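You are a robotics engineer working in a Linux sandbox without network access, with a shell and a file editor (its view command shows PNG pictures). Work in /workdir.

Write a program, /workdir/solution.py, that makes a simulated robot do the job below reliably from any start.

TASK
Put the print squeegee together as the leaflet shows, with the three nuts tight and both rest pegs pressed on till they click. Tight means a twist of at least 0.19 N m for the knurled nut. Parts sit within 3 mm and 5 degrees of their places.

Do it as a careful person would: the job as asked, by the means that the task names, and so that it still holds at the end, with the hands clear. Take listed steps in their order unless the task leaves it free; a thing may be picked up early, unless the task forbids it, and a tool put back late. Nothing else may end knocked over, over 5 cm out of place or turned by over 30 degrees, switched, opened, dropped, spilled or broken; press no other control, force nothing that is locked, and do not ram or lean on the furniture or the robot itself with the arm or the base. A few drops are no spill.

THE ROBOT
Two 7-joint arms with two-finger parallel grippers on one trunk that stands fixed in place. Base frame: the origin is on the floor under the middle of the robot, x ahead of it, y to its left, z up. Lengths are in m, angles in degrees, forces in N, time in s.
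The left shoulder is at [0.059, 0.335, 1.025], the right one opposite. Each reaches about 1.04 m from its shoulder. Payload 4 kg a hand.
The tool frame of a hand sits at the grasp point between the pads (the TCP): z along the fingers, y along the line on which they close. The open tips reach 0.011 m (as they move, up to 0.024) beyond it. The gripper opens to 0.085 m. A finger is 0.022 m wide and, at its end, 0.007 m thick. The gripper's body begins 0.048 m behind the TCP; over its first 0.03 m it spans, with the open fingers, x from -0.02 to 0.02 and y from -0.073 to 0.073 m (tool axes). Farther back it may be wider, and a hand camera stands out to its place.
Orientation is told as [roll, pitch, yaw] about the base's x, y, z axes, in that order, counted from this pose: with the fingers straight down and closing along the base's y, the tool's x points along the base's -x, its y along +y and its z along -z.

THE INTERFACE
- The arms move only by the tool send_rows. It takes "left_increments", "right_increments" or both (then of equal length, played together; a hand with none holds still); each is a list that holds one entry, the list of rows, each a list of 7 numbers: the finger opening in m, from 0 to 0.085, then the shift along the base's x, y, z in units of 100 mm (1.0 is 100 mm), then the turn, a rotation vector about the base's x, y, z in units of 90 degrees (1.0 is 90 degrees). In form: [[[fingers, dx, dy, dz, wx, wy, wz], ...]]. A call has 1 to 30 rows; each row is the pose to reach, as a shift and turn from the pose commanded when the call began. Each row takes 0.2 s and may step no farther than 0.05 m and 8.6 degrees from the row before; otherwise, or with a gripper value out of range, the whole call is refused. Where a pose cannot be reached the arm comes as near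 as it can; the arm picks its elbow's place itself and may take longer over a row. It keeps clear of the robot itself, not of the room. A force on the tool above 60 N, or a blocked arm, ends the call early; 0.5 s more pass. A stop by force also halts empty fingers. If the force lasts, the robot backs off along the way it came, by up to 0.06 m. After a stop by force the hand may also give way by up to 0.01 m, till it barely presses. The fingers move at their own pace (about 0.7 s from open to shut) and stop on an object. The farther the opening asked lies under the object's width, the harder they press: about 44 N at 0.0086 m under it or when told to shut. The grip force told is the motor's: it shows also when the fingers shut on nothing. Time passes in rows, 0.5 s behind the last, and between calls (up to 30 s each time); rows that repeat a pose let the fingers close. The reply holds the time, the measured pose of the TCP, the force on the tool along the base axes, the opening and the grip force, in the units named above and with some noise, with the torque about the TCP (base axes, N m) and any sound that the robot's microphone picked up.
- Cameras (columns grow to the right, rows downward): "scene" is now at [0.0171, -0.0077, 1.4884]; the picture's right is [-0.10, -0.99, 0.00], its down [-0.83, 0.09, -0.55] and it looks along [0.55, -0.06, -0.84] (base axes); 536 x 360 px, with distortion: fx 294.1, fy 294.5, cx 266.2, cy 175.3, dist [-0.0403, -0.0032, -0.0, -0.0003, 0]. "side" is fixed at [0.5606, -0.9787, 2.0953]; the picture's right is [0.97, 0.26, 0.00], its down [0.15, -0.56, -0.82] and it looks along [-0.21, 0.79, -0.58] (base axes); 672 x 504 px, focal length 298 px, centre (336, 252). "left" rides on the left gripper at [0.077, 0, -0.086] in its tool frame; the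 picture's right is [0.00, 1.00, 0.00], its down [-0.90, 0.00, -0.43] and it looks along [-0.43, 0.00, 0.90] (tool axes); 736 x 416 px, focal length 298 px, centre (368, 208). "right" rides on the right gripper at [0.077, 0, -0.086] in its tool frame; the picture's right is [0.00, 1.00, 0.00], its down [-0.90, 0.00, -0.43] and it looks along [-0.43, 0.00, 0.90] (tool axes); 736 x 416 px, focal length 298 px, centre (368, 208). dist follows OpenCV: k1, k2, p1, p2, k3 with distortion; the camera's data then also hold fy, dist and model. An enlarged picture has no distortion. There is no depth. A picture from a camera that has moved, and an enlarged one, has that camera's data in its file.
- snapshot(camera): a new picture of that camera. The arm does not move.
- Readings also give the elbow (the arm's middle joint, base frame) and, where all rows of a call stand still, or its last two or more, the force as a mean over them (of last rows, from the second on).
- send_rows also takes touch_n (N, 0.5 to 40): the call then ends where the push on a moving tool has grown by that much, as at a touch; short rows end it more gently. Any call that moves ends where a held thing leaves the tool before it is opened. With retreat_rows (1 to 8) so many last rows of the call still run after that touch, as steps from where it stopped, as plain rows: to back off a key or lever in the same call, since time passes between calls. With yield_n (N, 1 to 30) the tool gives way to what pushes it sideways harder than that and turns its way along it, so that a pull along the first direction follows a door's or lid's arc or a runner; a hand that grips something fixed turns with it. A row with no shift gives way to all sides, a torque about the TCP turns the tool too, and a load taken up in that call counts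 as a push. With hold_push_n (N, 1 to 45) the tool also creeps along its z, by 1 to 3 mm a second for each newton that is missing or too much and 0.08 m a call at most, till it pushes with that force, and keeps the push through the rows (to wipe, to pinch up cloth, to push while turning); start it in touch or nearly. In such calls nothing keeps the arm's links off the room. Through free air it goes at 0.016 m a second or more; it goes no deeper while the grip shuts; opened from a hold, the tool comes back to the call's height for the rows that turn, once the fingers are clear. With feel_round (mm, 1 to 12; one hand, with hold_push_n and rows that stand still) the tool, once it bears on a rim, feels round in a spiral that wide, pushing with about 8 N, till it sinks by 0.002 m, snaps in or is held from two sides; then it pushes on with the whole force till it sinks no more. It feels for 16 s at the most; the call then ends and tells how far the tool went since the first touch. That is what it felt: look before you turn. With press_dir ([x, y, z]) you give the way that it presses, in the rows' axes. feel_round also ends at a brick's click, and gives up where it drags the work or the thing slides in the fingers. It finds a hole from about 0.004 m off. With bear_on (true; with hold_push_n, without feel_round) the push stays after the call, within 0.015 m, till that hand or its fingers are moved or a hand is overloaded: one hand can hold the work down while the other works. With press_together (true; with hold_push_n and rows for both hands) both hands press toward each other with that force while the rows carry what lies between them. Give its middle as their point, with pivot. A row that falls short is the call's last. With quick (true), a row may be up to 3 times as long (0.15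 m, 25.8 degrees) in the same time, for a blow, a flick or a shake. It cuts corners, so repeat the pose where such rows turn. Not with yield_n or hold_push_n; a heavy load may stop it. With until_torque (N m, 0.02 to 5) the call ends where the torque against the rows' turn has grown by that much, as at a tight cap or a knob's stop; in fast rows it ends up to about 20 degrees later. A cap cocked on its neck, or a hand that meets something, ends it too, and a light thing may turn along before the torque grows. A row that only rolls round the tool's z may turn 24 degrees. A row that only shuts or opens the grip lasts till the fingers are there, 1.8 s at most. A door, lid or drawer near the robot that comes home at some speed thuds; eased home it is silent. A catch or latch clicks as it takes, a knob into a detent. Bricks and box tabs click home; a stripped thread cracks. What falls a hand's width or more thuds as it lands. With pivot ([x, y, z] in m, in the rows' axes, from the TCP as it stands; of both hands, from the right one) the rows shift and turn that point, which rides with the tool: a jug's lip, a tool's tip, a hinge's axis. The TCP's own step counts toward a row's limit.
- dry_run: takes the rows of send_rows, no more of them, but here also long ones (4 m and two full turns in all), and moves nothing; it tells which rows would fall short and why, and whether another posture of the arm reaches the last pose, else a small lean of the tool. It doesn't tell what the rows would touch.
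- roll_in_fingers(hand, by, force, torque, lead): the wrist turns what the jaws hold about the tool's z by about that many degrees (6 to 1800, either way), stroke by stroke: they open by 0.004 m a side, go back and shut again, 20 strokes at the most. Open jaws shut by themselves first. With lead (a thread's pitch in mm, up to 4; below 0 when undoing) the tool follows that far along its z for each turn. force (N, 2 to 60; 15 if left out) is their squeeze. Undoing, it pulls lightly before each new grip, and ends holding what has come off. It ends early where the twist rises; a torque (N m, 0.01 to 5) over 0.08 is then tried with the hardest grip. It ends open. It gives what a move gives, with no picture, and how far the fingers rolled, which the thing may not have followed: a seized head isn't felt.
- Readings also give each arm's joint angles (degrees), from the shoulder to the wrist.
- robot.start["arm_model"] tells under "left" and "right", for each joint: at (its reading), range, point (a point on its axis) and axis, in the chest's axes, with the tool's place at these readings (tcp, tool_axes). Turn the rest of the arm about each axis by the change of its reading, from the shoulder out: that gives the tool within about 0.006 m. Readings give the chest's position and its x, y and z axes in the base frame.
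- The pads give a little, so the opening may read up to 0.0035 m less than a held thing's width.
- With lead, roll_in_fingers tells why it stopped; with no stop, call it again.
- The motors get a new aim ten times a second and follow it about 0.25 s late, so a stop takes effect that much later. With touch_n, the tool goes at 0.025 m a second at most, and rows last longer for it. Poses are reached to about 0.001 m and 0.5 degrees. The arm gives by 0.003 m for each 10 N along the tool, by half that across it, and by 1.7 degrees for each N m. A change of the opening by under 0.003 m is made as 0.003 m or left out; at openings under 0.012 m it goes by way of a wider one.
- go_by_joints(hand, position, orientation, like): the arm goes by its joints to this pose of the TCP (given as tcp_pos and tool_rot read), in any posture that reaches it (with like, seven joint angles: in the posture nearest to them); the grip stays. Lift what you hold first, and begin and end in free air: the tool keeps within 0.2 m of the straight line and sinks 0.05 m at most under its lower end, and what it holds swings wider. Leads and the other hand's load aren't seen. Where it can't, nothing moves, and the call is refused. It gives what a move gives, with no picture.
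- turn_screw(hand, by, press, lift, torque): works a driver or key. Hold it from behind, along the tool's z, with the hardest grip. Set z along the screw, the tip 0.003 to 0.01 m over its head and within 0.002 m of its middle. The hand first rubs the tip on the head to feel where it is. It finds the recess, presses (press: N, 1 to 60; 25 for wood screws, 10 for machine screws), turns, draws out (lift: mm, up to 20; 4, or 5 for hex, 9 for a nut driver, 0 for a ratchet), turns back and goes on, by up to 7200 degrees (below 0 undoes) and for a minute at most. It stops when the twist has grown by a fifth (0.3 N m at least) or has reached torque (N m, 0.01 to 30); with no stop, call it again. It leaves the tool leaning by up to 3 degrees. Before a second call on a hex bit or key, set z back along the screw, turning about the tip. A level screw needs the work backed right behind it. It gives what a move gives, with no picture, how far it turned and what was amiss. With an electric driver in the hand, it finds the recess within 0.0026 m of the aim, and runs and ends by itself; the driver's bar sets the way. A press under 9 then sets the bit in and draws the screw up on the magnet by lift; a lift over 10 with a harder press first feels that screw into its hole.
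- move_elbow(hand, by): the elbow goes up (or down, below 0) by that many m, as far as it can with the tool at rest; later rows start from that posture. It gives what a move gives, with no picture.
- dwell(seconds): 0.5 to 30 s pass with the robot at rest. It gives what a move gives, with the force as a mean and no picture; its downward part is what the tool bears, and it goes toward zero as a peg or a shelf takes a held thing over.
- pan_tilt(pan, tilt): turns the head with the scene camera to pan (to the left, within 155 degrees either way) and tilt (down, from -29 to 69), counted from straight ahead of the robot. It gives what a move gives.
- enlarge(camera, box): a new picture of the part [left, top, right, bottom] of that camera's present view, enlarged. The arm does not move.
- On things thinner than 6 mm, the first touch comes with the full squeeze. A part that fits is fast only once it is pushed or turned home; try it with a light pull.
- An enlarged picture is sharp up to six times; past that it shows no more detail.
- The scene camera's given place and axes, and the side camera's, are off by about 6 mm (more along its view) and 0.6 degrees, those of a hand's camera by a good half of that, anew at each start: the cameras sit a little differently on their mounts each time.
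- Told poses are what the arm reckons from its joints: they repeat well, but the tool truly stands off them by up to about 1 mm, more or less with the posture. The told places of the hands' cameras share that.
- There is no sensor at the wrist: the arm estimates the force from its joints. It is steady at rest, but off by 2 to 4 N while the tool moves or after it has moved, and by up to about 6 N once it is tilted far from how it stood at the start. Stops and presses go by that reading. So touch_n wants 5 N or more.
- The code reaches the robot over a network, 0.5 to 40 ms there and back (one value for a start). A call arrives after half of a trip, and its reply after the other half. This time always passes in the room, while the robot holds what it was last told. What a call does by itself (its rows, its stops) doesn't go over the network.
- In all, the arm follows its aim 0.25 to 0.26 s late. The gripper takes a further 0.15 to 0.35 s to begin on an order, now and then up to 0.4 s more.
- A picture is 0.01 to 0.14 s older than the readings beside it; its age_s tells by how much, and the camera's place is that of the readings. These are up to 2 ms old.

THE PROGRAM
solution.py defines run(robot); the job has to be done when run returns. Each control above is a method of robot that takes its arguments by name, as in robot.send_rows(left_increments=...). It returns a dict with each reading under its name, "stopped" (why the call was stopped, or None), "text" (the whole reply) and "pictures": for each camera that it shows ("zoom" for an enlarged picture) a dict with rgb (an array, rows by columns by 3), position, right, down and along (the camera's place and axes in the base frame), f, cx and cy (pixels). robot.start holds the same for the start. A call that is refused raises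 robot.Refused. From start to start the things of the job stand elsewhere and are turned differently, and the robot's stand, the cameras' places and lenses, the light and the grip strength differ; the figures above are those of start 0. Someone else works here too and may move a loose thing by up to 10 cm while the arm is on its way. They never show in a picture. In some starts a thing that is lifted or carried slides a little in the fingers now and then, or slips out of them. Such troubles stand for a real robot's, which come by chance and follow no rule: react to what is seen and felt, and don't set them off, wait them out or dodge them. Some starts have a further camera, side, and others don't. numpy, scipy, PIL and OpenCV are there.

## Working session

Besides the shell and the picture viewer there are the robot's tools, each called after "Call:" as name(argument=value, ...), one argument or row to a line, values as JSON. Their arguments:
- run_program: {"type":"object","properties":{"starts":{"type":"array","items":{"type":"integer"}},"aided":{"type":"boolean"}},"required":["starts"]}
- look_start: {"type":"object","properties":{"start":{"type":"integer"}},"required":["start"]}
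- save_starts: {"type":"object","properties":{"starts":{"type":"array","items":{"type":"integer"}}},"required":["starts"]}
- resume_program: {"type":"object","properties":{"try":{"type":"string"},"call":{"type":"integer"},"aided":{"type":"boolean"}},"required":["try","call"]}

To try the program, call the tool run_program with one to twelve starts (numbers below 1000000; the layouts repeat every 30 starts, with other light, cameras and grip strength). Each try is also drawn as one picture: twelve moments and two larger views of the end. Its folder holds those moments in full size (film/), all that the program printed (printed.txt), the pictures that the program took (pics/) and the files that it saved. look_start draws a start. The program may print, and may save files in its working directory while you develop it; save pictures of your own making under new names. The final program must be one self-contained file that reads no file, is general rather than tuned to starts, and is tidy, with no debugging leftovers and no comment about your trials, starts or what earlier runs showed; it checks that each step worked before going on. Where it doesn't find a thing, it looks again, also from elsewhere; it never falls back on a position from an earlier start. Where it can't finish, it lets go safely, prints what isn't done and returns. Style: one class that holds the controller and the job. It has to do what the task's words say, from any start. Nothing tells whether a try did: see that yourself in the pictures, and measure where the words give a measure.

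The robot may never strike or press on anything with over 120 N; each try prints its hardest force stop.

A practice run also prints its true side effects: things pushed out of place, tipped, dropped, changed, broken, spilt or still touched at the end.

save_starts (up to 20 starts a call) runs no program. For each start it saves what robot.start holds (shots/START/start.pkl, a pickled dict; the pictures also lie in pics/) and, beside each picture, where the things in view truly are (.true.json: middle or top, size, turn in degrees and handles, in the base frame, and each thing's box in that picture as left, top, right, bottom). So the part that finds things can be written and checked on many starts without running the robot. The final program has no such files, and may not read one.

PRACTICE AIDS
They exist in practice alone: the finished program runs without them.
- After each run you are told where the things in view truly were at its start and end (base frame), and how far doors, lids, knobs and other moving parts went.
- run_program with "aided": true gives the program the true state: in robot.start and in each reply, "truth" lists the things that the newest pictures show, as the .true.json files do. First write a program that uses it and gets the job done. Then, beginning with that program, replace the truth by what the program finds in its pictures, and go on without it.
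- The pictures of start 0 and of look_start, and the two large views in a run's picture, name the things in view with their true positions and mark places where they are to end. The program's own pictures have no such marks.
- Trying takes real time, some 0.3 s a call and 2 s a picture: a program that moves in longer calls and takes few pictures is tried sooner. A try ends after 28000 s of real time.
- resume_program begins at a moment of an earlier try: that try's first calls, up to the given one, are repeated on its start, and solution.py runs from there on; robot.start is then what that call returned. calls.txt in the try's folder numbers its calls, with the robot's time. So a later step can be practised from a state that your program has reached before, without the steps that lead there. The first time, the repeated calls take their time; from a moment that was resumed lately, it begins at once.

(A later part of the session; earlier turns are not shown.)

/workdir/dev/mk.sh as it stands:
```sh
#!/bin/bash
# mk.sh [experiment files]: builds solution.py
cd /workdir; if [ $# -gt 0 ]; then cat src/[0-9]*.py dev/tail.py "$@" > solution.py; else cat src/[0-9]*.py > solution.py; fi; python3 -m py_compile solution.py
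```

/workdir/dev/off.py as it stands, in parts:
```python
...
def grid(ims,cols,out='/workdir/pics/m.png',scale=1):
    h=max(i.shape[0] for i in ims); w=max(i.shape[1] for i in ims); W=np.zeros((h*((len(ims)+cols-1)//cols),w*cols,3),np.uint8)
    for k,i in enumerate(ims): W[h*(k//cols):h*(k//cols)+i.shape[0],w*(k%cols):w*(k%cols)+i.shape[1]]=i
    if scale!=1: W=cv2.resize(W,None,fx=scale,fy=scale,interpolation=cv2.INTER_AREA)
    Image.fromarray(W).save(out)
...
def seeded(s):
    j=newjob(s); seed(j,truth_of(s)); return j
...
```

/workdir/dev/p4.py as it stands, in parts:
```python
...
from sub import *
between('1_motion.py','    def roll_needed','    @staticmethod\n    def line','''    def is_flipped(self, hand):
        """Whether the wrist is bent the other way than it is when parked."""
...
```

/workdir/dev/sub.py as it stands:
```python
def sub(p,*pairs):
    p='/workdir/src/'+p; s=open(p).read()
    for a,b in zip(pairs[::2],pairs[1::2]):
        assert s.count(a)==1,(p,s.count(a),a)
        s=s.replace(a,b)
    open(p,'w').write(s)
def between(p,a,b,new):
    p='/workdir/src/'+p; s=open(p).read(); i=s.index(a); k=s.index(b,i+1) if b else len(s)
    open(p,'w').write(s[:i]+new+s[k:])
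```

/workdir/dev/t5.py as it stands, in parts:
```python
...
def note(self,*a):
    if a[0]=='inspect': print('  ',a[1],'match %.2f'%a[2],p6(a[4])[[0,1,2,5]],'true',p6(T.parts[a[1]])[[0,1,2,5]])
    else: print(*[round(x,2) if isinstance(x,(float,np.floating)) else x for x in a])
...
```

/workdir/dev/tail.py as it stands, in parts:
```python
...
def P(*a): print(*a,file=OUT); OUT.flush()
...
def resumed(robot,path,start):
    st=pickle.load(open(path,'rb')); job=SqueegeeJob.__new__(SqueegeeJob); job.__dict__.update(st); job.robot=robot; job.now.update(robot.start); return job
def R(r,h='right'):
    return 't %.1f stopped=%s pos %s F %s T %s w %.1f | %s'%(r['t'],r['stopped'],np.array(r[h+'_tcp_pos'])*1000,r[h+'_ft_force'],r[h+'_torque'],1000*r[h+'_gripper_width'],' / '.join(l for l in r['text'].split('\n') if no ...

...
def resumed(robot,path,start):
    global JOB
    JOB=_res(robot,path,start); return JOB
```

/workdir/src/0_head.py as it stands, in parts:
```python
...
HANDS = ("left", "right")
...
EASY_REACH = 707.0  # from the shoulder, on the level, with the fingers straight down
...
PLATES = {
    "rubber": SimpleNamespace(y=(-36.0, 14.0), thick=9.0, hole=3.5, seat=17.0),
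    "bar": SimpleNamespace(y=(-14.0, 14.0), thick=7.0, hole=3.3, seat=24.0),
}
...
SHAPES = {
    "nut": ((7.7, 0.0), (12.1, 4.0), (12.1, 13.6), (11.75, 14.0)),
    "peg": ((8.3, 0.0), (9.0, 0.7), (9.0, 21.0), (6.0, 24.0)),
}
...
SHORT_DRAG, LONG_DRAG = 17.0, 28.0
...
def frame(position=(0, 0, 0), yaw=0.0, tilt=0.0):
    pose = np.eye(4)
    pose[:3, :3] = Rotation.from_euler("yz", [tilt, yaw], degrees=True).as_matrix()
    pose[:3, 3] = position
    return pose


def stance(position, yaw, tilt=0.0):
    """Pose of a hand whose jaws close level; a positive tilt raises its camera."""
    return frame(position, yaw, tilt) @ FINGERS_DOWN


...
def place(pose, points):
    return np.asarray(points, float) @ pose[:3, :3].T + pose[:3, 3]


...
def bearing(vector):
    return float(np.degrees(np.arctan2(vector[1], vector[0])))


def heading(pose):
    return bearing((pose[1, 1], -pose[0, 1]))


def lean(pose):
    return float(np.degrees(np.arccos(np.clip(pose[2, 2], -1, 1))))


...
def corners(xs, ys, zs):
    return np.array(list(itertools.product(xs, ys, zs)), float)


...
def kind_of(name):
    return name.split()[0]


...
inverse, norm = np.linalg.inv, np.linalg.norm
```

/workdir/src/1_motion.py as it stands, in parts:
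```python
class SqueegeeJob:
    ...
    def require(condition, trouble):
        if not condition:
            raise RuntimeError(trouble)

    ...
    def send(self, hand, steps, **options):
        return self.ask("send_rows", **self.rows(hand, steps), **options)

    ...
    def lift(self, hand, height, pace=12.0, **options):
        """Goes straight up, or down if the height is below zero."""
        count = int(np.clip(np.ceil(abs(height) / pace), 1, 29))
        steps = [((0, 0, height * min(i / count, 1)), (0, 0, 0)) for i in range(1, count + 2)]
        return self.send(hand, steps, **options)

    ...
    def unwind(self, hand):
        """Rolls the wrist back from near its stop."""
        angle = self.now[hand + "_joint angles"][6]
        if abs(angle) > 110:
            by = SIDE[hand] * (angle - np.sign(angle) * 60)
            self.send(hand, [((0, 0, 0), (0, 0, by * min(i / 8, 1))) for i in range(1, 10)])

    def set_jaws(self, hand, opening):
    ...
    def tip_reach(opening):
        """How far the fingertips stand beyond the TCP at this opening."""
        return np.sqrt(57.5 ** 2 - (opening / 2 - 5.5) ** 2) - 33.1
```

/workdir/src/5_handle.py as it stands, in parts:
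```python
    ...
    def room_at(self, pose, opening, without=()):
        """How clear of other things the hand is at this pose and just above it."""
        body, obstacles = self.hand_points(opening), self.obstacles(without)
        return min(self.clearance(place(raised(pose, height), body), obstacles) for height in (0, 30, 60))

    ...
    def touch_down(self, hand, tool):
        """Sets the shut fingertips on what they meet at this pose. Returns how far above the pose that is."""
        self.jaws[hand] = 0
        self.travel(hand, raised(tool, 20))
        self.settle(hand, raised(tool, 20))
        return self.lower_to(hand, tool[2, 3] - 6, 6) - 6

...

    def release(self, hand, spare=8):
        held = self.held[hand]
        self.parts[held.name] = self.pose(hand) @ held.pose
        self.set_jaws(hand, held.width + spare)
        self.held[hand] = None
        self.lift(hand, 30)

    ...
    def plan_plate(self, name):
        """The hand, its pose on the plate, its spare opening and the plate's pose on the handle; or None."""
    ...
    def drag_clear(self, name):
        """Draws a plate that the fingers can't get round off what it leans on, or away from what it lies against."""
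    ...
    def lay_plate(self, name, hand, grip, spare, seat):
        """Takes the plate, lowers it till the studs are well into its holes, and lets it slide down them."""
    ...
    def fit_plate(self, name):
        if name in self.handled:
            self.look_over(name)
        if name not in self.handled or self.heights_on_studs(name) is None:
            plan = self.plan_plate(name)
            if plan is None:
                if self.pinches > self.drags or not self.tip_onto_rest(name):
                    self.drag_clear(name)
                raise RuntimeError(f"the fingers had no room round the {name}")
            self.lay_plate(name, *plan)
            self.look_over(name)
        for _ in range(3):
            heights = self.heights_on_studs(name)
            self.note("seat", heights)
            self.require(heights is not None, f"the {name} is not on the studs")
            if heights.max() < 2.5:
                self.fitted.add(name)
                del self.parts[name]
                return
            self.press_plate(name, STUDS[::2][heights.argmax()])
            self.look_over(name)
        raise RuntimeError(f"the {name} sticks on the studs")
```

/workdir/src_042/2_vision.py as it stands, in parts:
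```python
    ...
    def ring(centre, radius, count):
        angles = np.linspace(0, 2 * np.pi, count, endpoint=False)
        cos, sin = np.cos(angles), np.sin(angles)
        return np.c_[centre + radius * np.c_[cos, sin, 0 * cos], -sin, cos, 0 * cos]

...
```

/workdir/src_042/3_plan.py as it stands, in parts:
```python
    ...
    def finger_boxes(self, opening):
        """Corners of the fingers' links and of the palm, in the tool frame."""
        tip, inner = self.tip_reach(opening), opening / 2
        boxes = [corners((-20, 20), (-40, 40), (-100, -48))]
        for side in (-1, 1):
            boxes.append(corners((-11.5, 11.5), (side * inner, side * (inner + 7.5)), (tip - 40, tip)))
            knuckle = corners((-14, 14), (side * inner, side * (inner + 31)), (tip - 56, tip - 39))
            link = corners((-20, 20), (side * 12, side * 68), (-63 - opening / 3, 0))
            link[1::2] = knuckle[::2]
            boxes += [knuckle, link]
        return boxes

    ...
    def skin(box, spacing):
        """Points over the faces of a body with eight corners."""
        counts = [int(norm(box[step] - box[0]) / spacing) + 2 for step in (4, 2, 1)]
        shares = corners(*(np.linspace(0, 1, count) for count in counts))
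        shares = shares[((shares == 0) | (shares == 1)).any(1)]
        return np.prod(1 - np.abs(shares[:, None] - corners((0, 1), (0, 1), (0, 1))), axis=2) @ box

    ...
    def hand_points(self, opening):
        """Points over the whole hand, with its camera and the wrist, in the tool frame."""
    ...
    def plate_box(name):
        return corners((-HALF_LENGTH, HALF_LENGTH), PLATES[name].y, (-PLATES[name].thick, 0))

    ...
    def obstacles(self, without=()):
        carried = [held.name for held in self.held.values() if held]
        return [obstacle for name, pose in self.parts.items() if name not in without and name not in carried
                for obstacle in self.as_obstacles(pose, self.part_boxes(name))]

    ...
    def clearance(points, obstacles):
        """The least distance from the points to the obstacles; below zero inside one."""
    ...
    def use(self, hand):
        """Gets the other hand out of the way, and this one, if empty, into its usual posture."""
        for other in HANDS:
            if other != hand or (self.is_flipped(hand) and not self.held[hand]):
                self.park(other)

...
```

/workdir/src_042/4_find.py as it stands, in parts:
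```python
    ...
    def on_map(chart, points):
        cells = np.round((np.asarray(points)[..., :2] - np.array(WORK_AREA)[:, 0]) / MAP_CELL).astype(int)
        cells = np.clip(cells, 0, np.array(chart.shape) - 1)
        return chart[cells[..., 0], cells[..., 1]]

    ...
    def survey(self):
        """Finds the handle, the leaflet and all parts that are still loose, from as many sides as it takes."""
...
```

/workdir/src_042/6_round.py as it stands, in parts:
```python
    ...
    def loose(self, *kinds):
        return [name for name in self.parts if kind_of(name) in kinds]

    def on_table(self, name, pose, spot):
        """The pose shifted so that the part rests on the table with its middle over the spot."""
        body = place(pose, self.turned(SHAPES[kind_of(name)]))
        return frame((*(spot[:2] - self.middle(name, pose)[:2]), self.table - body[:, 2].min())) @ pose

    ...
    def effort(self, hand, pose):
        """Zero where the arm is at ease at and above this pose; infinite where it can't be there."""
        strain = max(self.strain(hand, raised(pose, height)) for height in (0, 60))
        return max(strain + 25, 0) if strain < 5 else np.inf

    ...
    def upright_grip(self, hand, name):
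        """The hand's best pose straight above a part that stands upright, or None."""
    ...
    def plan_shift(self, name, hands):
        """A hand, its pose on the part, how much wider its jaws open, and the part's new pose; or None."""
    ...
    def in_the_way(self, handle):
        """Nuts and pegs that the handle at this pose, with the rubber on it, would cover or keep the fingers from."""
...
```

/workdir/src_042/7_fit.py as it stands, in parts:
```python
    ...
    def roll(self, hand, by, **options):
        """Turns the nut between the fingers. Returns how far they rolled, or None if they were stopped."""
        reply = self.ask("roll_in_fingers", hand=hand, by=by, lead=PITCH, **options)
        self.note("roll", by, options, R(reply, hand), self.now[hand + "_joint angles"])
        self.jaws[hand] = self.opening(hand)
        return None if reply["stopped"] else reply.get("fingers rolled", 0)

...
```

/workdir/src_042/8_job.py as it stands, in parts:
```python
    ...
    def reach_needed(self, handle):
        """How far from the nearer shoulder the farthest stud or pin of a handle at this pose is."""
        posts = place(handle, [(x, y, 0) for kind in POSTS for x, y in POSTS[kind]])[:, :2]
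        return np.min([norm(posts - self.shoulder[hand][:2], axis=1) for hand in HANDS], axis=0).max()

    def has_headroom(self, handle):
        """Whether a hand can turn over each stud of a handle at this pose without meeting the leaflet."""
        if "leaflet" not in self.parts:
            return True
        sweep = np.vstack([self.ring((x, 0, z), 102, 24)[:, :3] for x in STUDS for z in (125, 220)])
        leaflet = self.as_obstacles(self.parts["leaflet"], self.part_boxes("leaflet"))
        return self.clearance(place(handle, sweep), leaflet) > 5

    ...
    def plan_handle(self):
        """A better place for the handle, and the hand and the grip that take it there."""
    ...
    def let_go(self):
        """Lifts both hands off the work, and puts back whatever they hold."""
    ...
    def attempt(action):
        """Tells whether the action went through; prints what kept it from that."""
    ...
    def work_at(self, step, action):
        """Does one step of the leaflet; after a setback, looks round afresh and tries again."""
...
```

```bash
cd /workdir && sed -n '/^ 229.4 SETBACK/,/^ 311.1 SETBACK/p' runs/048_start1/out.txt | grep -v "guess\|   \[\|leaflet 0" | cut -c1-330; python3 - <<'E'
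exec(open('dev/off.py').read())
import re
L=[l.split() for l in open('runs/048_start1/out.txt') if 'inspect_bar' in l and 229<float(l.split()[0])<312]
fs=['runs/048_start1/'+l[1] for l in L][:4]
ims=[np.array(Image.open(f)) for f in fs]; ims=[cv2.resize(i,(640,int(640*i.shape[0]/i.shape[1]))) for i in ims]; print(fs)
grid(ims,2)
E
```

```text
 229.4 SETBACK the left arm was stopped on its way: stopped in row 7 (left hand): the held thing left the tool; the commanded pose is now the measured one ['fit_part', 'fit_plate', 'lay2', 'travel', '<genexpr>', 'follow']
 241.9 v21_inspect_bar.jpg match 0.96 change [0. 0. 0. 0. 0. 0.] at [691.18 -37.7  747.23   0.02   0.   126.44]
 244.2 v22_inspect_handle.jpg match 0.94 change [ 0.  0. -0.  0.  0.  0.] at [587.38 -33.75 739.24  -0.     0.01 -55.62]
 244.2 survey [] {'leaflet': [728.0, 100.0, 739.0], 'bar': [691.0, -38.0, 747.0], 'handle': [587.0, -34.0, 739.0], 'rest of rubber': [542.0, -112.0, 739.0], 'rest of bar': [770.0, -38.0, 739.0], 'nut 1': [638.0, -288.0, 739.0], 'nut 2': [760.0, -168.0, 739.0], 'nut 3': [782.0, -232.0, 739.0], 'peg 1': [377.0, 47.0, 748.0], 'peg 
 249.8 v23_inspect_bar.jpg match 1.00 change [-0.91 -1.64 -0.68  1.1   0.07 -0.28] at [693.05 -37.46 746.55   1.12   0.07 126.16]
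 263.4 v24_inspect_bar.jpg match 1.00 change [ 0.17 -0.79  1.41 -1.17  0.22  0.18] at [693.61 -36.84 747.94  -0.04   0.29 126.34]
 268.7    touch 14.43 5.3 [-1.3, -0.4, 1.3] []
 270.2    touch 13.93 0.5 [-1.4, -0.4, 0.0] []
 270.2 SHORT [699.31 -44.61 768.07  -0.04  16.29 126.33] [665.86  59.79  -2.3 ] [26.0, 64.1, -3.7, 50.5, -4.5, 51.2, 29.0] [700.1 -44.3 782.   -0.2  15.9 126.1]
 270.2 SETBACK the fingers met something over the bar ['fit_part', 'fit_plate', 'lay2', 'pick']
 282.9 v25_inspect_bar.jpg match 0.97 change [ 0.  0.  0. -0.  0.  0.] at [691.09 -37.7  747.34   0.02  -0.   126.44]
 285.2 v26_inspect_handle.jpg match 0.92 change [ 0.  0.  0. -0.  0.  0.] at [587.31 -33.72 739.27   0.     0.01 -55.72]
 285.2 survey [] {'leaflet': [728.0, 100.0, 739.0], 'bar': [691.0, -38.0, 747.0], 'handle': [587.0, -34.0, 739.0], 'rest of rubber': [542.0, -112.0, 739.0], 'rest of bar': [770.0, -38.0, 739.0], 'nut 1': [637.0, -287.0, 739.0], 'nut 2': [760.0, -168.0, 739.0], 'nut 3': [782.0, -232.0, 739.0], 'peg 1': [377.0, 47.0, 748.0], 'peg 
 290.8 v27_inspect_bar.jpg match 1.00 change [-1.24 -1.7  -0.65  0.89  0.06 -0.21] at [693.2  -37.69 746.69   0.91   0.06 126.24]
 302.6 v28_inspect_bar.jpg match 1.00 change [ 0.17 -1.05  0.99 -0.11 -0.22  0.04] at [693.95 -36.92 747.67   0.8   -0.17 126.27]
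 309.5    touch 13.52 6.9 [-1.8, 0.8, 2.3] []
 311.1    touch 13.52 0.0 [-0.2, 0.3, 2.1] []
 311.1 SHORT [729.81 -85.3  767.88   0.88  23.83 126.63] [678.64  52.9   -5.59] [25.1, 67.3, -7.0, 46.2, -6.7, 45.8, 30.6] [730.2 -85.2 781.4   0.9  23.8 126.8]
 311.1 SETBACK the fingers met something over the bar ['fit_part', 'fit_plate', 'lay2', 'pick']
['runs/048_start1/v21_inspect_bar.jpg', 'runs/048_start1/v23_inspect_bar.jpg', 'runs/048_start1/v24_inspect_bar.jpg', 'runs/048_start1/v25_inspect_bar.jpg']
```

View /workdir/pics/m.png

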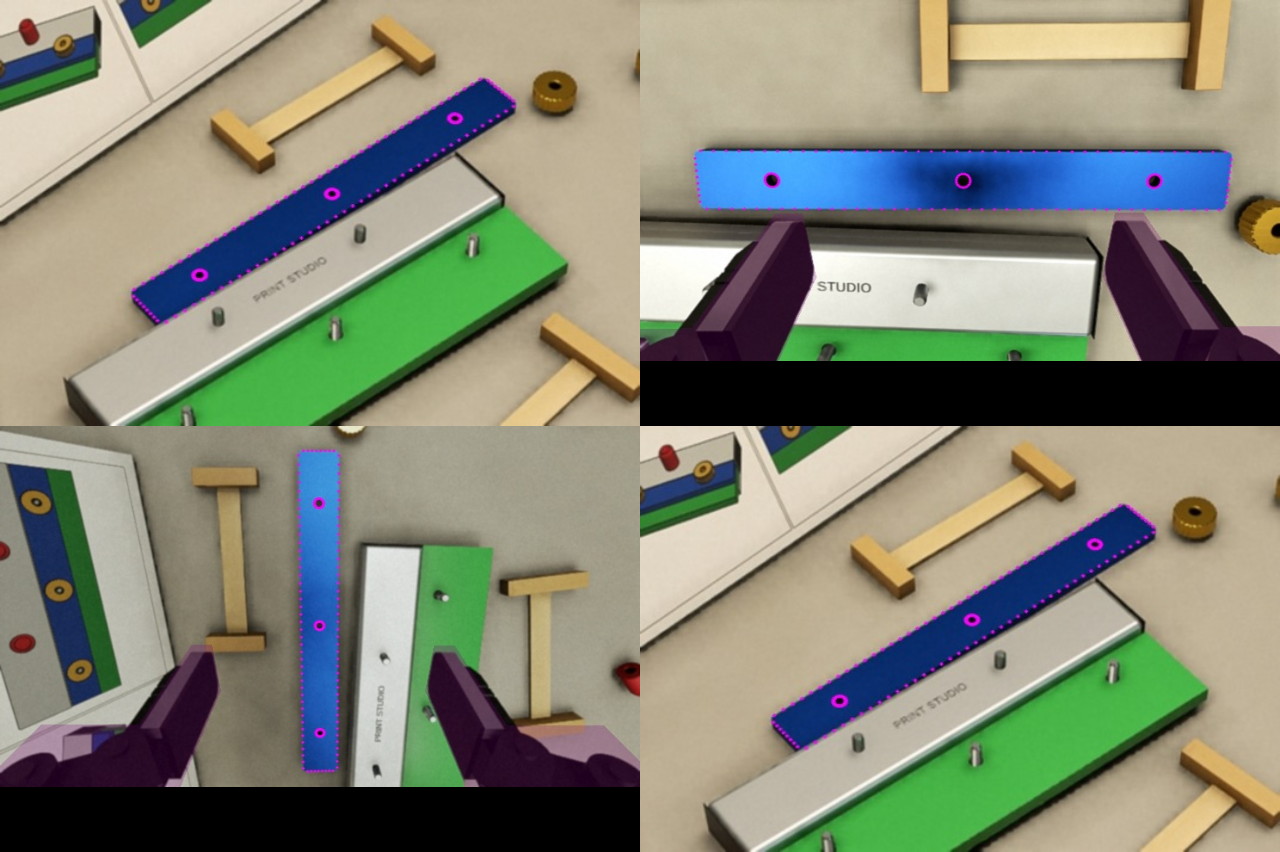

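```bash
cd /workdir && grep -n " 270.2 s\| 268.7 s" runs/048_start1/calls.txt; grep "^270.2" runs/048_start1/joints.txt; cat > dev/e16.py <<'E'

def run(robot):
    s=robot.start; print({k:s[k] for k in s if 'width' in k or 'tcp' in k}, s['stopped'])
    for c in ('left','right'): robot.snapshot(camera=c)
E
dev/mk.sh dev/e16.py
```

```text
159:159 268.7 s send_rows
160:160 270.2 s send_rows
270.2 l 26 64 -4 50 -4 51 29 | 700 -44 782 0 16 126 | 669 62 -3 | -54 -93 62 | 6 stopped in row 5 (left hand): the force  
```

Call:
resume_program(
  try="048_start1",
  call=160,
)

```text
start 1: the program ran to its end; ended at 270 s after 2 calls; force stops 0; side effects: none; picture: runs/049_start1/film.png
truly, at the start (base frame, m): squeegee handle middle [0.605, -0.022, 0.757], turned -56.0 degrees; squeegee rubber middle [0.534, -0.119, 0.756], turned -47.0 degrees; clamp bar middle [0.772, -0.039, 0.755], turned -53.0 degrees; knurled nut middle [0.762, -0.169, 0.747], turned 77.0 degrees; knurled nut middle [0.637, -0.287, 0.747], turned 114.0 degrees; knurled nut middle [0.782, -0.232, 0.747], turned -143.0 degrees; rest peg middle [0.39, 0.047, 0.749], turned 72.0 degrees; rest peg middle [0.461, -0.149, 0.749], turned 168.0 degrees; batten rest middle [0.534, -0.119, 0.746], turned -47.0 degrees; motor plug middle [0.725, -0.388, 0.746], turned 45.0 degrees; motor plug middle [0.768, -0.344, 0.746], turned 45.0 degrees; leaflet middle [0.8, 0.16, 0.873], turned -48.0 degrees
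truly, at the end (base frame, m): squeegee handle middle [0.606, -0.022, 0.757], turned -56.0 degrees; squeegee rubber middle [0.579, -0.04, 0.752], turned -56.0 degrees; clamp bar middle [0.693, -0.038, 0.743], turned -54.0 degrees; knurled nut middle [0.762, -0.169, 0.747], turned 77.0 degrees; knurled nut middle [0.637, -0.287, 0.747], turned 114.0 degrees; knurled nut middle [0.782, -0.232, 0.747], turned -143.0 degrees; rest peg middle [0.39, 0.047, 0.749], turned 72.0 degrees; rest peg middle [0.461, -0.149, 0.749], turned 168.0 degrees; batten rest middle [0.773, -0.038, 0.746], turned -53.0 degrees; batten rest middle [0.534, -0.119, 0.746], turned -47.0 degrees; leaflet middle [0.8, 0.16, 0.873], turned -48.0 degrees; motor plug middle [0.812, -0.3, 0.746], turned 45.0 degrees; motor plug middle [0.768, -0.344, 0.746], turned 45.0 degrees; motor plug middle [0.816, -0.347, 0.746], turned 45.0 degrees; motor plug middle [0.725, -0.388, 0.746], turned 45.0 degrees; motor plug middle [0.772, -0.391, 0.746], turned 45.0 degrees
{'left_tcp_pos': [0.7002, -0.0441, 0.7819], 'left_gripper_width': 0.034, 'right_tcp_pos': [0.4103, -0.5005, 0.9703], 'right_gripper_width': 0.0851} stopped in row 5 (left hand): the force on the tool changed by as much as was asked; the commanded pose now lies on the row's line, as far along as the tool got
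```

```bash
cd /workdir && python3 - <<'E'
exec(open('dev/off.py').read())
f=sorted(glob.glob('runs/049_start1/pics/*left.png'))[-1]; print(f)
im=np.array(Image.open(f).convert('RGB')).astype(float); im=(255*(im/255)**0.55).astype(np.uint8)
cv2.imwrite('pics/m.png',cv2.resize(im[170:416,180:560],None,fx=2.6,fy=2.6,interpolation=cv2.INTER_CUBIC)[...,::-1])
E
```

```text
runs/049_start1/pics/192_left.png
```

View /workdir/pics/m.png

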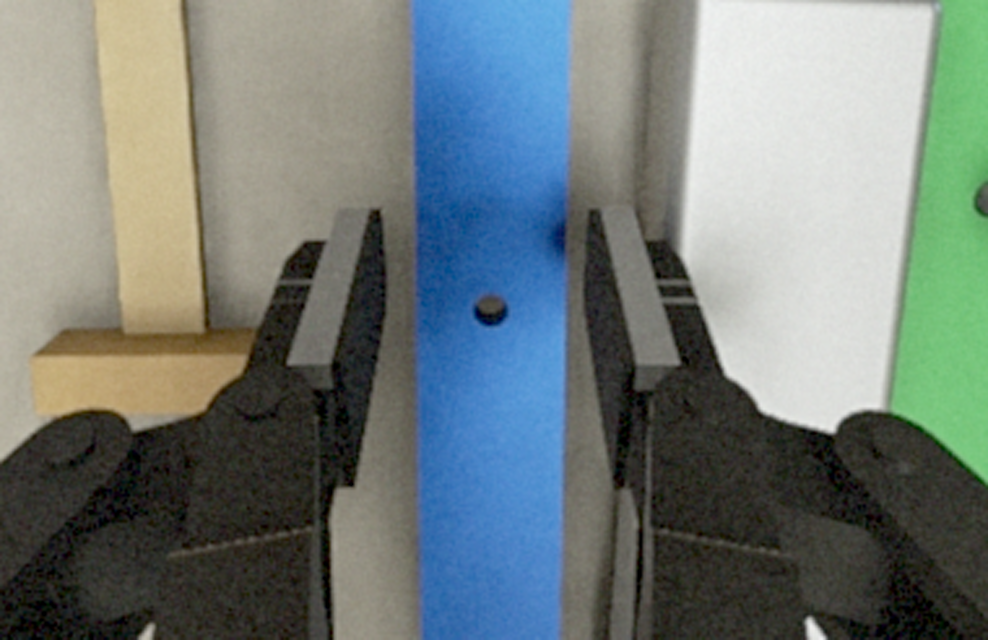

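```bash
cd /workdir && python3 - <<'E'
import numpy as np
cam=np.array([77,0,-86.]); R=np.array([[0,1,0],[-.9,0,-.43],[-.43,0,.9]]); R=R/np.linalg.norm(R,axis=1,keepdims=True)
def bp(px,py,x):
    u,v=180+px/2.6,170+py/2.6; d=R.T@[(u-368)/298,(v-208)/298,1]; return (cam+d*(x-cam[0])/d[0]).round(1)
print('pad tip R',bp(631,208,11),bp(588,210,11),'L',bp(340,209,11),bp(380,210,11)); print('pad base',bp(678,365,11),bp(289,364,11))
for x in (4.5,6.5,9):
  print(x,'R',bp(665,242,x),bp(680,255,x),bp(700,310,x),bp(720,375,x),'L',bp(305,241,x),bp(288,258,x),bp(262,320,x),bp(243,378,x))
E
grep -n "finger_boxes\|hand_points" src/*.py | cut -c1-150; sed -n 123,140p src/6_round.py
```

```text
pad tip R [11.  21.7 13.5] [11.  15.1 12.9] L [ 11.  -22.7  13.2] [ 11.  -16.5  12.9]
pad base [ 11.   21.7 -18.8] [ 11.  -23.  -18.7]
4.5 R [ 4.5 27.6 13.8] [ 4.5 29.2 10.4] [ 4.5 29.2 -2. ] [  4.5  28.7 -13.9] L [  4.5 -28.8  14. ] [  4.5 -30.5   9.7] [  4.5 -30.8  -4. ] [  4.5 -30.4 -14.4]
6.5 R [ 6.5 26.8 11. ] [ 6.5 28.4  7.8] [ 6.5 28.4 -4.3] [  6.5  27.9 -15.9] L [  6.5 -28.   11.3] [  6.5 -29.6   7.1] [  6.5 -30.   -6.2] [  6.5 -29.6 -16.4]
9 R [ 9.  25.9  7.6] [ 9.  27.4  4.5] [ 9.  27.4 -7.2] [  9.   27.  -18.4] L [  9.  -27.    7.8] [  9.  -28.6   3.8] [  9.  -28.9  -9.1] [  9.  -28.5 -18.8]
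src/2_vision.py:45:            self.hide(view, self.pose(camera), self.finger_boxes(self.opening(camera)))
src/3_plan.py:3:    def finger_boxes(self, opening):
src/3_plan.py:24:    def hand_points(self, opening):
src/3_plan.py:26:        boxes = self.finger_boxes(opening) + [
src/3_plan.py:88:        points = [self.hand_points(max(self.opening(hand), self.jaws[hand]))]
src/3_plan.py:146:        blinds = self.finger_boxes(self.jaws[hand] if not self.held[hand] else self.opening(hand))
src/4_find.py:236:        body, obstacles = self.hand_points(WIDE_OPEN), self.obstacles()
src/5_handle.py:25:        body, obstacles = self.hand_points(opening), self.obstacles(without)
src/5_handle.py:30:        return place(pose, self.hand_points(opening))[:, 2].min() - self.table
src/7_fit.py:44:        handle, body = self.parts["handle"], self.hand_points(0)
    def is_clear(self, name, pose, tool, spare):
        """Whether the hand has room round a part at this pose, with its jaws that much wider."""
        opening = self.width_of(name, inverse(tool) @ pose) + spare
        return self.height_of(tool, opening) > -1 and self.room_at(tool, opening, (name,)) > spare / 8

    def upright_grip(self, hand, name):
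        """The hand's best pose straight above a part that stands upright, or None."""
        pose, opening = self.parts[name], self.width_of(name) + ROUND_SPARE
        if lean(pose) > 6:
            return None
        options = [(self.effort(hand, tool) + self.crowding(tool) + abs(self.arm_shape(hand, tool)[2]) / 20, tool)
                   for tool, _ in self.carrying_grips(name, pose, (0,))]
        options = [(cost - 3 * min(self.room_at(tool, opening, (name,)), 10), tool)
                   for cost, tool in options if cost < np.inf and self.is_clear(name, pose, tool, ROUND_SPARE)]
        return min(options, key=lambda option: option[0])[1] if options else None

    def free_spots(self, name):
        """Bare places on the table that both hands reach, the best first."""
```

```bash
cd /workdir && sed -n 139,230p src/6_round.py; ls shots | tr '\n' ' '; sed -n 38,52p src/7_fit.py
```

```text
    def free_spots(self, name):
        """Bare places on the table that both hands reach, the best first."""
        places = corners(*(np.arange(low, high, 12) for low, high in WORK_AREA), [self.table])
        room = self.on_map(self.bare, places)
        for into, half in self.obstacles((name,)) + self.as_obstacles(self.parts["handle"], [FOOTPRINT]):
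            room = np.minimum(room, norm(np.maximum(np.abs(place(into, places)) - half, 0), axis=1))
        reach = np.array([norm((places - self.shoulder[hand])[:, :2], axis=1) for hand in HANDS])
        rating = np.minimum(room, 70) - np.abs(reach - 540).max(0) / 6
        usable, spots = (room > 32) & (reach.max(0) < 690), []
        for index in np.argsort(-rating):
            if usable[index] and all(norm(places[index] - spot) > 40 for spot in spots):
                spots.append(places[index])
        return spots[:6]

    def ways_to_take(self, name, pose, grips, spare, hands=HANDS):
        """Those grips on a part that a hand can take, the best first, each with how the part then meets the table."""
        ways = []
        for tool, tilt in grips:
            hold = inverse(tool) @ pose
            cost = lean(tool @ FINGERS_DOWN) / 2 + self.crowding(tool) + 2 * abs(self.middle(name, hold)[0])
            ways += [(cost + self.effort(hand, tool), hand, tool, stance((0, 0, 0), 0, tilt) @ hold) for hand in hands]
        for cost, hand, tool, carried in sorted(ways, key=lambda way: way[0]):
            if cost < np.inf and self.is_clear(name, pose, tool, spare):
                yield hand, tool, carried

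    def place_for(self, hand, name, hold, carried):
        """Where the hand, with this hold on a part, can set it down so that it is upright or can be turned."""
        options = []
        for (rank, spot), yaw in itertools.product(enumerate(self.free_spots(name)), range(0, 360, 20)):
            target = self.on_table(name, frame(yaw=yaw) @ carried, spot)
            tool = target @ inverse(hold)
            swing = self.arm_shape(hand, tool)[2] - self.arm_shape(hand, self.parts[name] @ inverse(hold))[2]
            options.append((self.effort(hand, tool) + 6 * rank + abs(swing) / 15, target, tool))
        for cost, target, tool in sorted(options, key=lambda option: option[0]):
            if cost < np.inf and self.is_clear(name, target, tool, ROUND_SPARE):
                turns = self.ways_to_take(name, target, self.turning_grips(name, target), ROUND_SPARE)
                if lean(target) < 20 or not steady(target) or any(turns):
                    return target
        return None

    def plan_shift(self, name, hands):
        """A hand, its pose on the part, how much wider its jaws open, and the part's new pose; or None."""
        pose, tilts = self.parts[name], (0, -12, 12, -24, 24, -33, 36, 45)
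        for grips, spare in ((self.turning_grips(name, pose) if steady(pose) else (), ROUND_SPARE),
                             (self.carrying_grips(name, pose, tilts), ROUND_SPARE),
                             (self.carrying_grips(name, pose, tilts, tight=True), TIGHT_SPARE)):
            for hand, tool, carried in itertools.islice(self.ways_to_take(name, pose, grips, spare, hands), 5):
                target = self.place_for(hand, name, inverse(tool) @ pose, carried)
                if target is not None:
                    return hand, tool, spare, target
        return None

    def shift(self, name):
        """Takes a nut or peg to a free spot, and turns it toward upright on the way if it can."""
        nearest = min(HANDS, key=lambda hand: norm(self.parts[name][:3, 3] - self.shoulder[hand]))
        self.inspect_round(nearest, name)
        plan = self.plan_shift(name, HANDS)
        if plan and plan[0] != nearest:
            self.inspect_round(plan[0], name)
            plan = self.plan_shift(name, plan[:1]) or plan
        self.require(plan, f"no hand can take the {name} where it lies")
        hand, tool, spare, target = plan
        self.note("shift", name, hand, spare, lean(self.parts[name]), lean(target), target[:3, 3])
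        self.pick(hand, name, tool, spare)
        self.set_down(hand, target)

    def take_upright(self, hand, kind):
        """Gets a nut or peg into the hand, upright and on the hand's axis."""
        names = self.loose(kind)
        self.require(names, f"no {kind} is in sight")
        name = min(names, key=lambda name: norm(self.parts[name][:3, 3] - self.shoulder[hand]))
        for _ in range(7):
            if self.upright_grip(hand, name) is None:
                self.shift(name)
                continue
            self.inspect_round(hand, name)
            tool = self.upright_grip(hand, name)
            if tool is not None:
                self.pick(hand, name, tool, ROUND_SPARE)
                return name
        raise RuntimeError(f"the {name} does not come upright")

    def in_the_way(self, handle):
        """Nuts and pegs that the handle at this pose, with the rubber on it, would cover or keep the fingers from."""
        footprint, names = self.as_obstacles(handle, [FOOTPRINT]), []
        for name in self.loose(*SHAPES):
            middle = self.middle(name, self.parts[name])
            unchanged = handle is self.parts["handle"] and place(inverse(handle), middle)[1] > FLANGE_Y[1]
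            if not unchanged and self.clearance(middle[None], footprint) < (20 if lean(self.parts[name]) < 20 else 33):
                names.append(name)
        return names

0 1 10 11 12 13 14 15 16 17 18 19 2 3 4 5 6 7 8 9         left, right = (np.vstack([np.linspace(start, end, 8) for start, end in itertools.pairwise(
            (*self.arm_joints(hand, poses[hand]), place(poses[hand], (0, 0, -200))))]) for hand in HANDS)
        return norm(left[:, None] - right, axis=2).min()

    def plan_hold(self, worker, holder, x):
        """Cost and pose of the hand that bears on the handle, clear of the arm that turns the nut on this stud."""
        handle, body = self.parts["handle"], self.hand_points(0)
        swept = self.as_obstacles(handle @ frame((x, 0, SEATS["nut"])), self.part_boxes("turning hand"))
        turning, options = stance(place(handle, (x, 0, 55)), 0), []
        spots, tilts = [spot for spot in (-112, -80, 10, 80, 112) if abs(spot - x) > 90], (24, 32, 40, 46)
        for spot, aside, tilt, spin in itertools.product(spots, range(-60, 61, 30), tilts, range(0, 360, 30)):
            pose = frame(yaw=heading(handle) + aside, tilt=tilt * np.sign(spot - x)) @ stance((0, 0, 0), spin)
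            tips = place(pose, corners((-FINGER_WIDTH / 2, FINGER_WIDTH / 2), (-7, 7), [self.tip_reach(0)]))
            pose[:3, 3] = place(handle, (spot, 36, TUBE_TOP)) - tips[tips[:, 2] < tips[:, 2].min() + 0.1].mean(0)
            if self.effort(holder, pose) < np.inf:
```

Call:
save_starts(
  starts=[20,21,22,23,24,25,26,27,28,29],
)

```text
shots/20: start.pkl, pics/000_scene.true.json, pics/000_right.true.json, pics/000_left.true.json, pics/000_side.true.json
shots/21: start.pkl, pics/000_scene.true.json, pics/000_right.true.json, pics/000_left.true.json
shots/22: start.pkl, pics/000_scene.true.json, pics/000_right.true.json, pics/000_left.true.json, pics/000_side.true.json
shots/23: start.pkl, pics/000_scene.true.json, pics/000_right.true.json, pics/000_left.true.json, pics/000_side.true.json
shots/24: start.pkl, pics/000_scene.true.json, pics/000_right.true.json, pics/000_left.true.json, pics/000_side.true.json
shots/25: start.pkl, pics/000_scene.true.json, pics/000_right.true.json, pics/000_left.true.json, pics/000_side.true.json
shots/26: start.pkl, pics/000_scene.true.json, pics/000_right.true.json, pics/000_left.true.json, pics/000_side.true.json
shots/27: start.pkl, pics/000_scene.true.json, pics/000_right.true.json, pics/000_left.true.json, pics/000_side.true.json
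shots/28: start.pkl, pics/000_scene.true.json, pics/000_right.true.json, pics/000_left.true.json
shots/29: start.pkl, pics/000_scene.true.json, pics/000_right.true.json, pics/000_left.true.json, pics/000_side.true.json
```

```bash
cd /workdir && python3 - <<'E'
exec(open('dev/sub.py').read())
sub('3_plan.py',
'''        """Corners of the fingers' links and of the palm, in the tool frame."""
''','''        """Corners of the fingers' pads, backings and links and of the palm, in the tool frame."""
''',
'''            knuckle = corners((-14, 14)''','''            boxes.append(corners((-7, 7), (side * inner, side * (inner + 14.7)), (tip - 40, tip - 5.5)))
            knuckle = corners((-14, 14)''')
sub('1_motion.py',
'''            self.send(hand, [((0, 0, 0), (0, 0, by * min(i / 8, 1))) for i in range(1, 10)])
''','''            count = int(abs(by) // 8) + 1
            self.send(hand, [((0, 0, 0), (0, 0, by * min(i / count, 1))) for i in range(1, count + 2)])
''')
sub('5_handle.py',
'''            plan = self.plan_plate(name)
            if plan is None:
''','''            plan = None if name in self.handled and len(self.unreached) > 1 else self.plan_plate(name)
            if plan is None:
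                self.unreached.clear()
''')
E
cat > dev/t41.py <<'E'
exec(open('/workdir/dev/off.py').read())
from multiprocessing import Pool
NEW=SqueegeeJob.finger_boxes
def OLD(self,o): b=NEW(self,o); return [x for i,x in enumerate(b) if i not in (2,6)]
def one(s):
    out=[]
    for fb in (OLD,NEW):
        SqueegeeJob.finger_boxes=fb; SqueegeeJob.hand_points.cache_clear(); j=seeded(s); r=[]
        if j.reach_needed(j.parts['handle'])>=EASY_REACH or not j.has_headroom(j.parts['handle']):
            try: t,h,g=j.plan_handle(); r.append('H'+h[0]); 
            except RuntimeError: r.append('H-NONE'); t=j.parts['handle']
            j.parts['place for handle']=t
            for n in j.in_the_way(t): p=j.plan_shift(n,HANDS); r.append(n[0].upper()+(str(int(p[2])) if p else '-NONE')); j.parts.pop(n)
            j.parts['handle']=j.parts.pop('place for handle')
        for n in j.in_the_way(j.parts['handle']): p=j.plan_shift(n,HANDS); r.append(n[0].upper()+(str(int(p[2])) if p else '-NONE')); j.parts.pop(n)
        for n in PLATES:
            p=j.plan_plate(n); r.append(n[0]+(p[0][0]+str(int(p[2])) if p else '-NONE')); j.fitted.add(n); del j.parts[n]
        for n in j.loose(*SHAPES):
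            u=[h[0] for h in HANDS if j.upright_grip(h,n) is not None]; p=j.plan_shift(n,HANDS)
            r.append(n[0]+''.join(u)+(':'+str(int(p[2])) if p else '-NONE'))
        out.append(' '.join(r))
    return s,out
with Pool(6) as P:
    for s,(a,b) in P.map(one,range(30)):
        if a!=b or 'NONE' in b: print(s,a,'\n ->',b)
E
nproc; time OMP_NUM_THREADS=1 python3 dev/t41.py
```

```text
2
real	1m7.873s
user	2m13.710s
sys	0m0.244s
```

```bash
cd /workdir && cat > dev/t42.py <<'E'
exec(open('/workdir/dev/off.py').read())
from multiprocessing import Pool
NEW=SqueegeeJob.finger_boxes
def OLD(self,o): b=NEW(self,o); return [x for i,x in enumerate(b) if i not in (2,6)]
def one(s):
    rng=np.random.default_rng(s); res=[]
    j=seeded(s)
    for n in PLATES: j.fitted.add(n); del j.parts[n]
    for k in range(30):
        kind=('nut','peg')[k%2]; n=kind+' 0'; keep=j.parts[n]
        while True:
            x,y,yaw=rng.uniform(-140,140),rng.choice([rng.uniform(57,90),rng.uniform(-70,-36)]),rng.uniform(0,360)
            p=j.on_table(kind,frame(yaw=heading(j.parts['handle'])+yaw,tilt=90*(kind=='peg')),place(j.parts['handle'],(x,y,0)))
            pts=place(p,np.vstack([j.ring((0,0,z),SHAPES[kind][1][0],16)[:,:3] for z in (1,SHAPES[kind][-1][1]-1)]))
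            if j.clearance(pts,j.obstacles((n,)))>0.3: break
        j.parts[n]=p; r=[]
        for fb in (OLD,NEW):
            SqueegeeJob.finger_boxes=fb; SqueegeeJob.hand_points.cache_clear(); r.append(j.plan_shift(n,HANDS) is not None)
        res.append((s,kind,round(x),round(y),round(yaw)%180,*r)); j.parts[n]=keep
    return res
with Pool(2) as P: R=sum(P.map(one,[0,7,10,13,17,24]),[])
for kind in ('nut','peg'): print(kind,[np.mean([r[i] for r in R if r[1]==kind]).round(2) for i in (5,6)])
print([r for r in R if not r[6]])
E
time OMP_NUM_THREADS=1 timeout 560 python3 dev/t42.py
grep -n " 229.4 s" runs/048_start1/calls.txt; ls runs/048_start1/step*; cat > dev/e16.py <<'E'

def run(robot):
    job=resumed(robot,'/workdir/runs/048_start1/step1.pkl',0); job.handled.add('bar'); job.jaws['left']=0
    job.let_go(); job.survey(); job.work_at('bar',partial(job.fit_part,'bar')); job.let_go(); print(job.done)
E
dev/mk.sh dev/e16.py
```

```text
nut [np.float64(1.0), np.float64(1.0)]
peg [np.float64(0.96), np.float64(0.96)]
[(0, 'peg', 22, -52, 32, False, False), (7, 'peg', -16, -52, 143, False, False), (17, 'peg', -121, -50, 28, False, False), (24, 'peg', 79, 71, 16, False, False)]
141:141 229.4 s send_rows
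runs/048_start1/step0.pkl
runs/048_start1/step1.pkl
real	1m8.557s
user	1m48.012s
sys	0m0.121s
```

Call:
resume_program(
  try="048_start1",
  call=141,
)

```text
start 1: the program ran to its end; ended at 346 s after 57 calls; force stops 0; side effects: none; picture: runs/051_start1/film.png
truly, at the start (base frame, m): squeegee handle middle [0.605, -0.022, 0.757], turned -56.0 degrees; squeegee rubber middle [0.534, -0.119, 0.756], turned -47.0 degrees; clamp bar middle [0.772, -0.039, 0.755], turned -53.0 degrees; knurled nut middle [0.762, -0.169, 0.747], turned 77.0 degrees; knurled nut middle [0.637, -0.287, 0.747], turned 114.0 degrees; knurled nut middle [0.782, -0.232, 0.747], turned -143.0 degrees; rest peg middle [0.39, 0.047, 0.749], turned 72.0 degrees; rest peg middle [0.461, -0.149, 0.749], turned 168.0 degrees; batten rest middle [0.534, -0.119, 0.746], turned -47.0 degrees; motor plug middle [0.725, -0.388, 0.746], turned 45.0 degrees; motor plug middle [0.768, -0.344, 0.746], turned 45.0 degrees; leaflet middle [0.8, 0.16, 0.873], turned -48.0 degrees
truly, at the end (base frame, m): squeegee handle middle [0.606, -0.022, 0.757], turned -56.0 degrees; squeegee rubber middle [0.579, -0.04, 0.752], turned -56.0 degrees; clamp bar middle [0.588, -0.034, 0.76], turned -56.0 degrees; knurled nut middle [0.762, -0.169, 0.747], turned 77.0 degrees; knurled nut middle [0.637, -0.287, 0.747], turned 114.0 degrees; knurled nut middle [0.782, -0.232, 0.747], turned -143.0 degrees; rest peg middle [0.39, 0.047, 0.749], turned 72.0 degrees; rest peg middle [0.461, -0.149, 0.749], turned 168.0 degrees; wired breadboard middle [0.746, 0.654, 0.91], turned -33.0 degrees; motor plug middle [0.725, -0.388, 0.746], turned 45.0 degrees; wire reel middle [0.693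, 0.792, 0.914], turned -45.0 degrees; motor plug middle [0.772, -0.391, 0.746], turned 45.0 degrees
Setback: the fingers had no room round the bar
{'bar', 'rubber'}
```

```bash
cd /workdir && grep -E 'PINCH|DRAG|SETBACK|plan|SHORT|gripped|seat' runs/050_start1/out.txt | cut -c1-150; sed -n '/def drag_clear/,/def lay_plate/p' src/5_handle.py; sed -n '/def map_table/,/def round_patches/p' src/4_find.py; grep -n "def middle" -A4 src/*.py
```

```text
    def drag_clear(self, name):
        """Draws a plate that the fingers can't get round off what it leans on, or away from what it lies against."""
        pose, plate, obstacles = self.parts[name], PLATES[name], self.obstacles((name,))
        leans = lean(pose) > 8
        ahead = frame(yaw=bearing(pose[:3, 0]))[:3, 1] * (LONG_DRAG if leans else SHORT_DRAG)
        body = place(pose, self.skin(self.plate_box(name), 8))
        ways = sorted((ahead, -ahead),
                      key=lambda way: -way @ pose[:3, 2] * 5 * leans - self.clearance(body + way, obstacles))
        way, options = ways[self.drags % 3 == 2], []
        self.drags += 1
        edges = place(pose, [(0, y, 0) for y in plate.y])
        spot = edges[edges[:, 2].argmax()] if leans else edges.mean(0)
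        for hand, x, yaw in itertools.product(HANDS, (0, -22, 22, -45, 45), range(0, 360, 90)):
            tool = stance(spot + x * pose[:3, 0] + (0, 0, self.tip_reach(0)), bearing(way) + yaw)
            room = min(self.room_at(frame(share * way) @ tool, 0, (name,)) for share in (0, 0.5, 1))
            options.append((self.effort(hand, tool) + abs(x) / 3 - 10 * min(room, 5), hand, tool))
        cost, hand, tool = min(options, key=lambda option: option[0])
        self.require(cost < np.inf, f"no hand reaches the {name}")
        self.note("DRAG", name, hand, way, lean(pose))
        self.use(hand)
        self.touch_down(hand, tool)
        self.send(hand, [(way * i / 10, (0, 0, 0)) for i in range(1, 11)], hold_push_n=8)
        self.lift(hand, 40)

    def lay_plate(self, name, hand, grip, spare, seat):
    def map_table(self, view):
        """Maps how much bare table there is round each place, counting the parts' own places as bare."""
        view = self.covered(view, ["leaflet"], 0)
        image, seen = self.plan_view(view, self.table, MAP_CELL)
        image = self.balanced(image)
        change = cv2.morphologyEx(image, cv2.MORPH_GRADIENT, np.ones((3, 3))).max(2)
        plain = seen & (change < 0.09) & (np.ptp(image, axis=2) < 0.2) & (image.mean(2) > 0.6)
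        labels = cv2.connectedComponents(cv2.erode(plain.astype(np.uint8), np.ones((3, 3))), connectivity=4)[1]
        under, beside = (seen & ~self.plan_view(self.covered(view, names, margin), self.table, MAP_CELL)[1]
                         for names, margin in ((set(self.parts) - {"leaflet"}, 36), (["handle"], 45)))
        top = np.isin(labels, labels[beside & (labels > 0)]) | beside
        hull = cv2.convexHull(cv2.findNonZero(top.astype(np.uint8)))
        table_top = cv2.fillConvexPoly(np.zeros(top.shape, np.uint8), hull, 1)
        self.bare = MAP_CELL * cv2.distanceTransform(table_top & (plain | under), cv2.DIST_L2, 5)
        taken = (table_top & seen & ~plain & ~under).astype(np.uint8)
        self.clutter = cv2.morphologyEx(taken, cv2.MORPH_CLOSE, np.ones((9, 9)))

    @staticmethod
    def on_map(chart, points):
        cells = np.round((np.asarray(points)[..., :2] - np.array(WORK_AREA)[:, 0]) / MAP_CELL).astype(int)
        cells = np.clip(cells, 0, np.array(chart.shape) - 1)
        return chart[cells[..., 0], cells[..., 1]]

    def round_patches(self, view, kind, height):
src/6_round.py:12:    def middle(name, pose):
src/6_round.py-13-        return place(pose, (0, 0, SHAPES[kind_of(name)][-1][1] / 2))
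src/6_round.py-14-
src/6_round.py-15-    def close_view(self, hand, point):
src/6_round.py-16-        """A clear pose of the hand that shows a point from near by and from well above."""grep: runs/050_start1/out.txt: No such file or directory
```

```bash
cd /workdir && python3 - <<'E'
exec(open('dev/sub.py').read())
between('5_handle.py','    def drag_clear(self, name):','    def lay_plate(','''    def drag_plate(self, name):
        """Draws a plate that the fingers can't get round off what it leans on, or away from what it lies against."""
        pose, plate, obstacles = self.parts[name], PLATES[name], self.obstacles((name,))
        leans = lean(pose) > 8
        ahead = frame(yaw=bearing(pose[:3, 0]))[:3, 1] * (LONG_DRAG if leans else SHORT_DRAG)
        body = place(pose, self.skin(self.plate_box(name), 8))
        ways = sorted((ahead, -ahead),
                      key=lambda way: -way @ pose[:3, 2] * 5 * leans - self.clearance(body + way, obstacles))
        edges = place(pose, [(0, y, 0) for y in plate.y])
        spot = edges[edges[:, 2].argmax()] if leans else edges.mean(0)
        self.drags += 1
        self.drag(name, [spot + x * pose[:3, 0] for x in (0, -22, 22, -45, 45)], ways[self.drags % 3 == 0])

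''')
sub('5_handle.py','self.drag_clear(name)','self.drag_plate(name)',
'''    def release(self, hand, spare=8):
''','''    def drag(self, name, spots, way):
        """Bears on a part with the shut fingertips, at the first of these spots if it can, and draws it that way."""
        options = []
        for hand, spot, yaw in itertools.product(HANDS, spots, range(0, 360, 90)):
            tool = stance(spot + (0, 0, self.tip_reach(0)), bearing(way) + yaw)
            room = min(self.room_at(frame(share * way) @ tool, 0, (name,)) for share in (0, 0.5, 1))
            options.append((self.effort(hand, tool) + norm(spot - spots[0]) / 3 - 10 * min(room, 5), hand, tool))
        cost, hand, tool = min(options, key=lambda option: option[0])
        self.require(cost < np.inf, f"no hand reaches the {name}")
        self.note("DRAG", name, hand, way, lean(self.parts[name]), self.parts[name][:3, 3])
        self.use(hand)
        self.touch_down(hand, tool)
        self.send(hand, [(way * i / 10, (0, 0, 0)) for i in range(1, 11)], hold_push_n=8)
        self.lift(hand, 40)

    def release(self, hand, spare=8):
''')
sub('6_round.py','''        self.require(plan, f"no hand can take the {name} where it lies")
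''','''        if plan is None:
            self.drag_round(name)
            raise RuntimeError(f"the fingers had no room round the {name}")
''',
'''    def shift(self, name):
''','''    def drag_round(self, name):
        """Draws a nut or peg toward bare table; one that lies on its side along its axis, so that it doesn't roll."""
        pose, obstacles = self.parts[name], self.obstacles((name,))
        middle, turns = self.middle(name, pose), range(0, 360, 180 if 45 < lean(pose) < 135 else 30)
        ways = [frame(yaw=bearing(pose[:3, 2]) + turn)[:3, 0] * LONG_DRAG for turn in turns]
        way = max(ways, key=lambda way: min(self.on_map(self.bare, middle + way), 25)
                  + sum(self.clearance([middle + share * way], obstacles) for share in (0.3, 0.6, 1)))
        self.drag(name, [middle + (0, 0, SHAPES[kind_of(name)][1][0]) + share * way for share in (0, 0.2)], way)

    def shift(self, name):
''')
E
tail -1 runs/051_start1/calls.txt
cat > dev/e16.py <<'E'

def run(robot):
    job=resumed(robot,'/workdir/runs/048_start1/step1.pkl',0); job.fitted.add('bar'); del job.parts['bar']; job.let_go(); job.survey()
    ps=SqueegeeJob.plan_shift; SqueegeeJob.plan_shift=lambda *a: None
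    for n in ('peg 1','peg 2','nut 1'):
        job.attempt(partial(job.shift,n)); job.let_go(); job.survey(); job.note('NOW',{k:v[:3,3].round().tolist() for k,v in job.parts.items() if k[:3]==n[:3]})
E
dev/mk.sh dev/e16.py
```

```text
198 345.5 s send_rows
```

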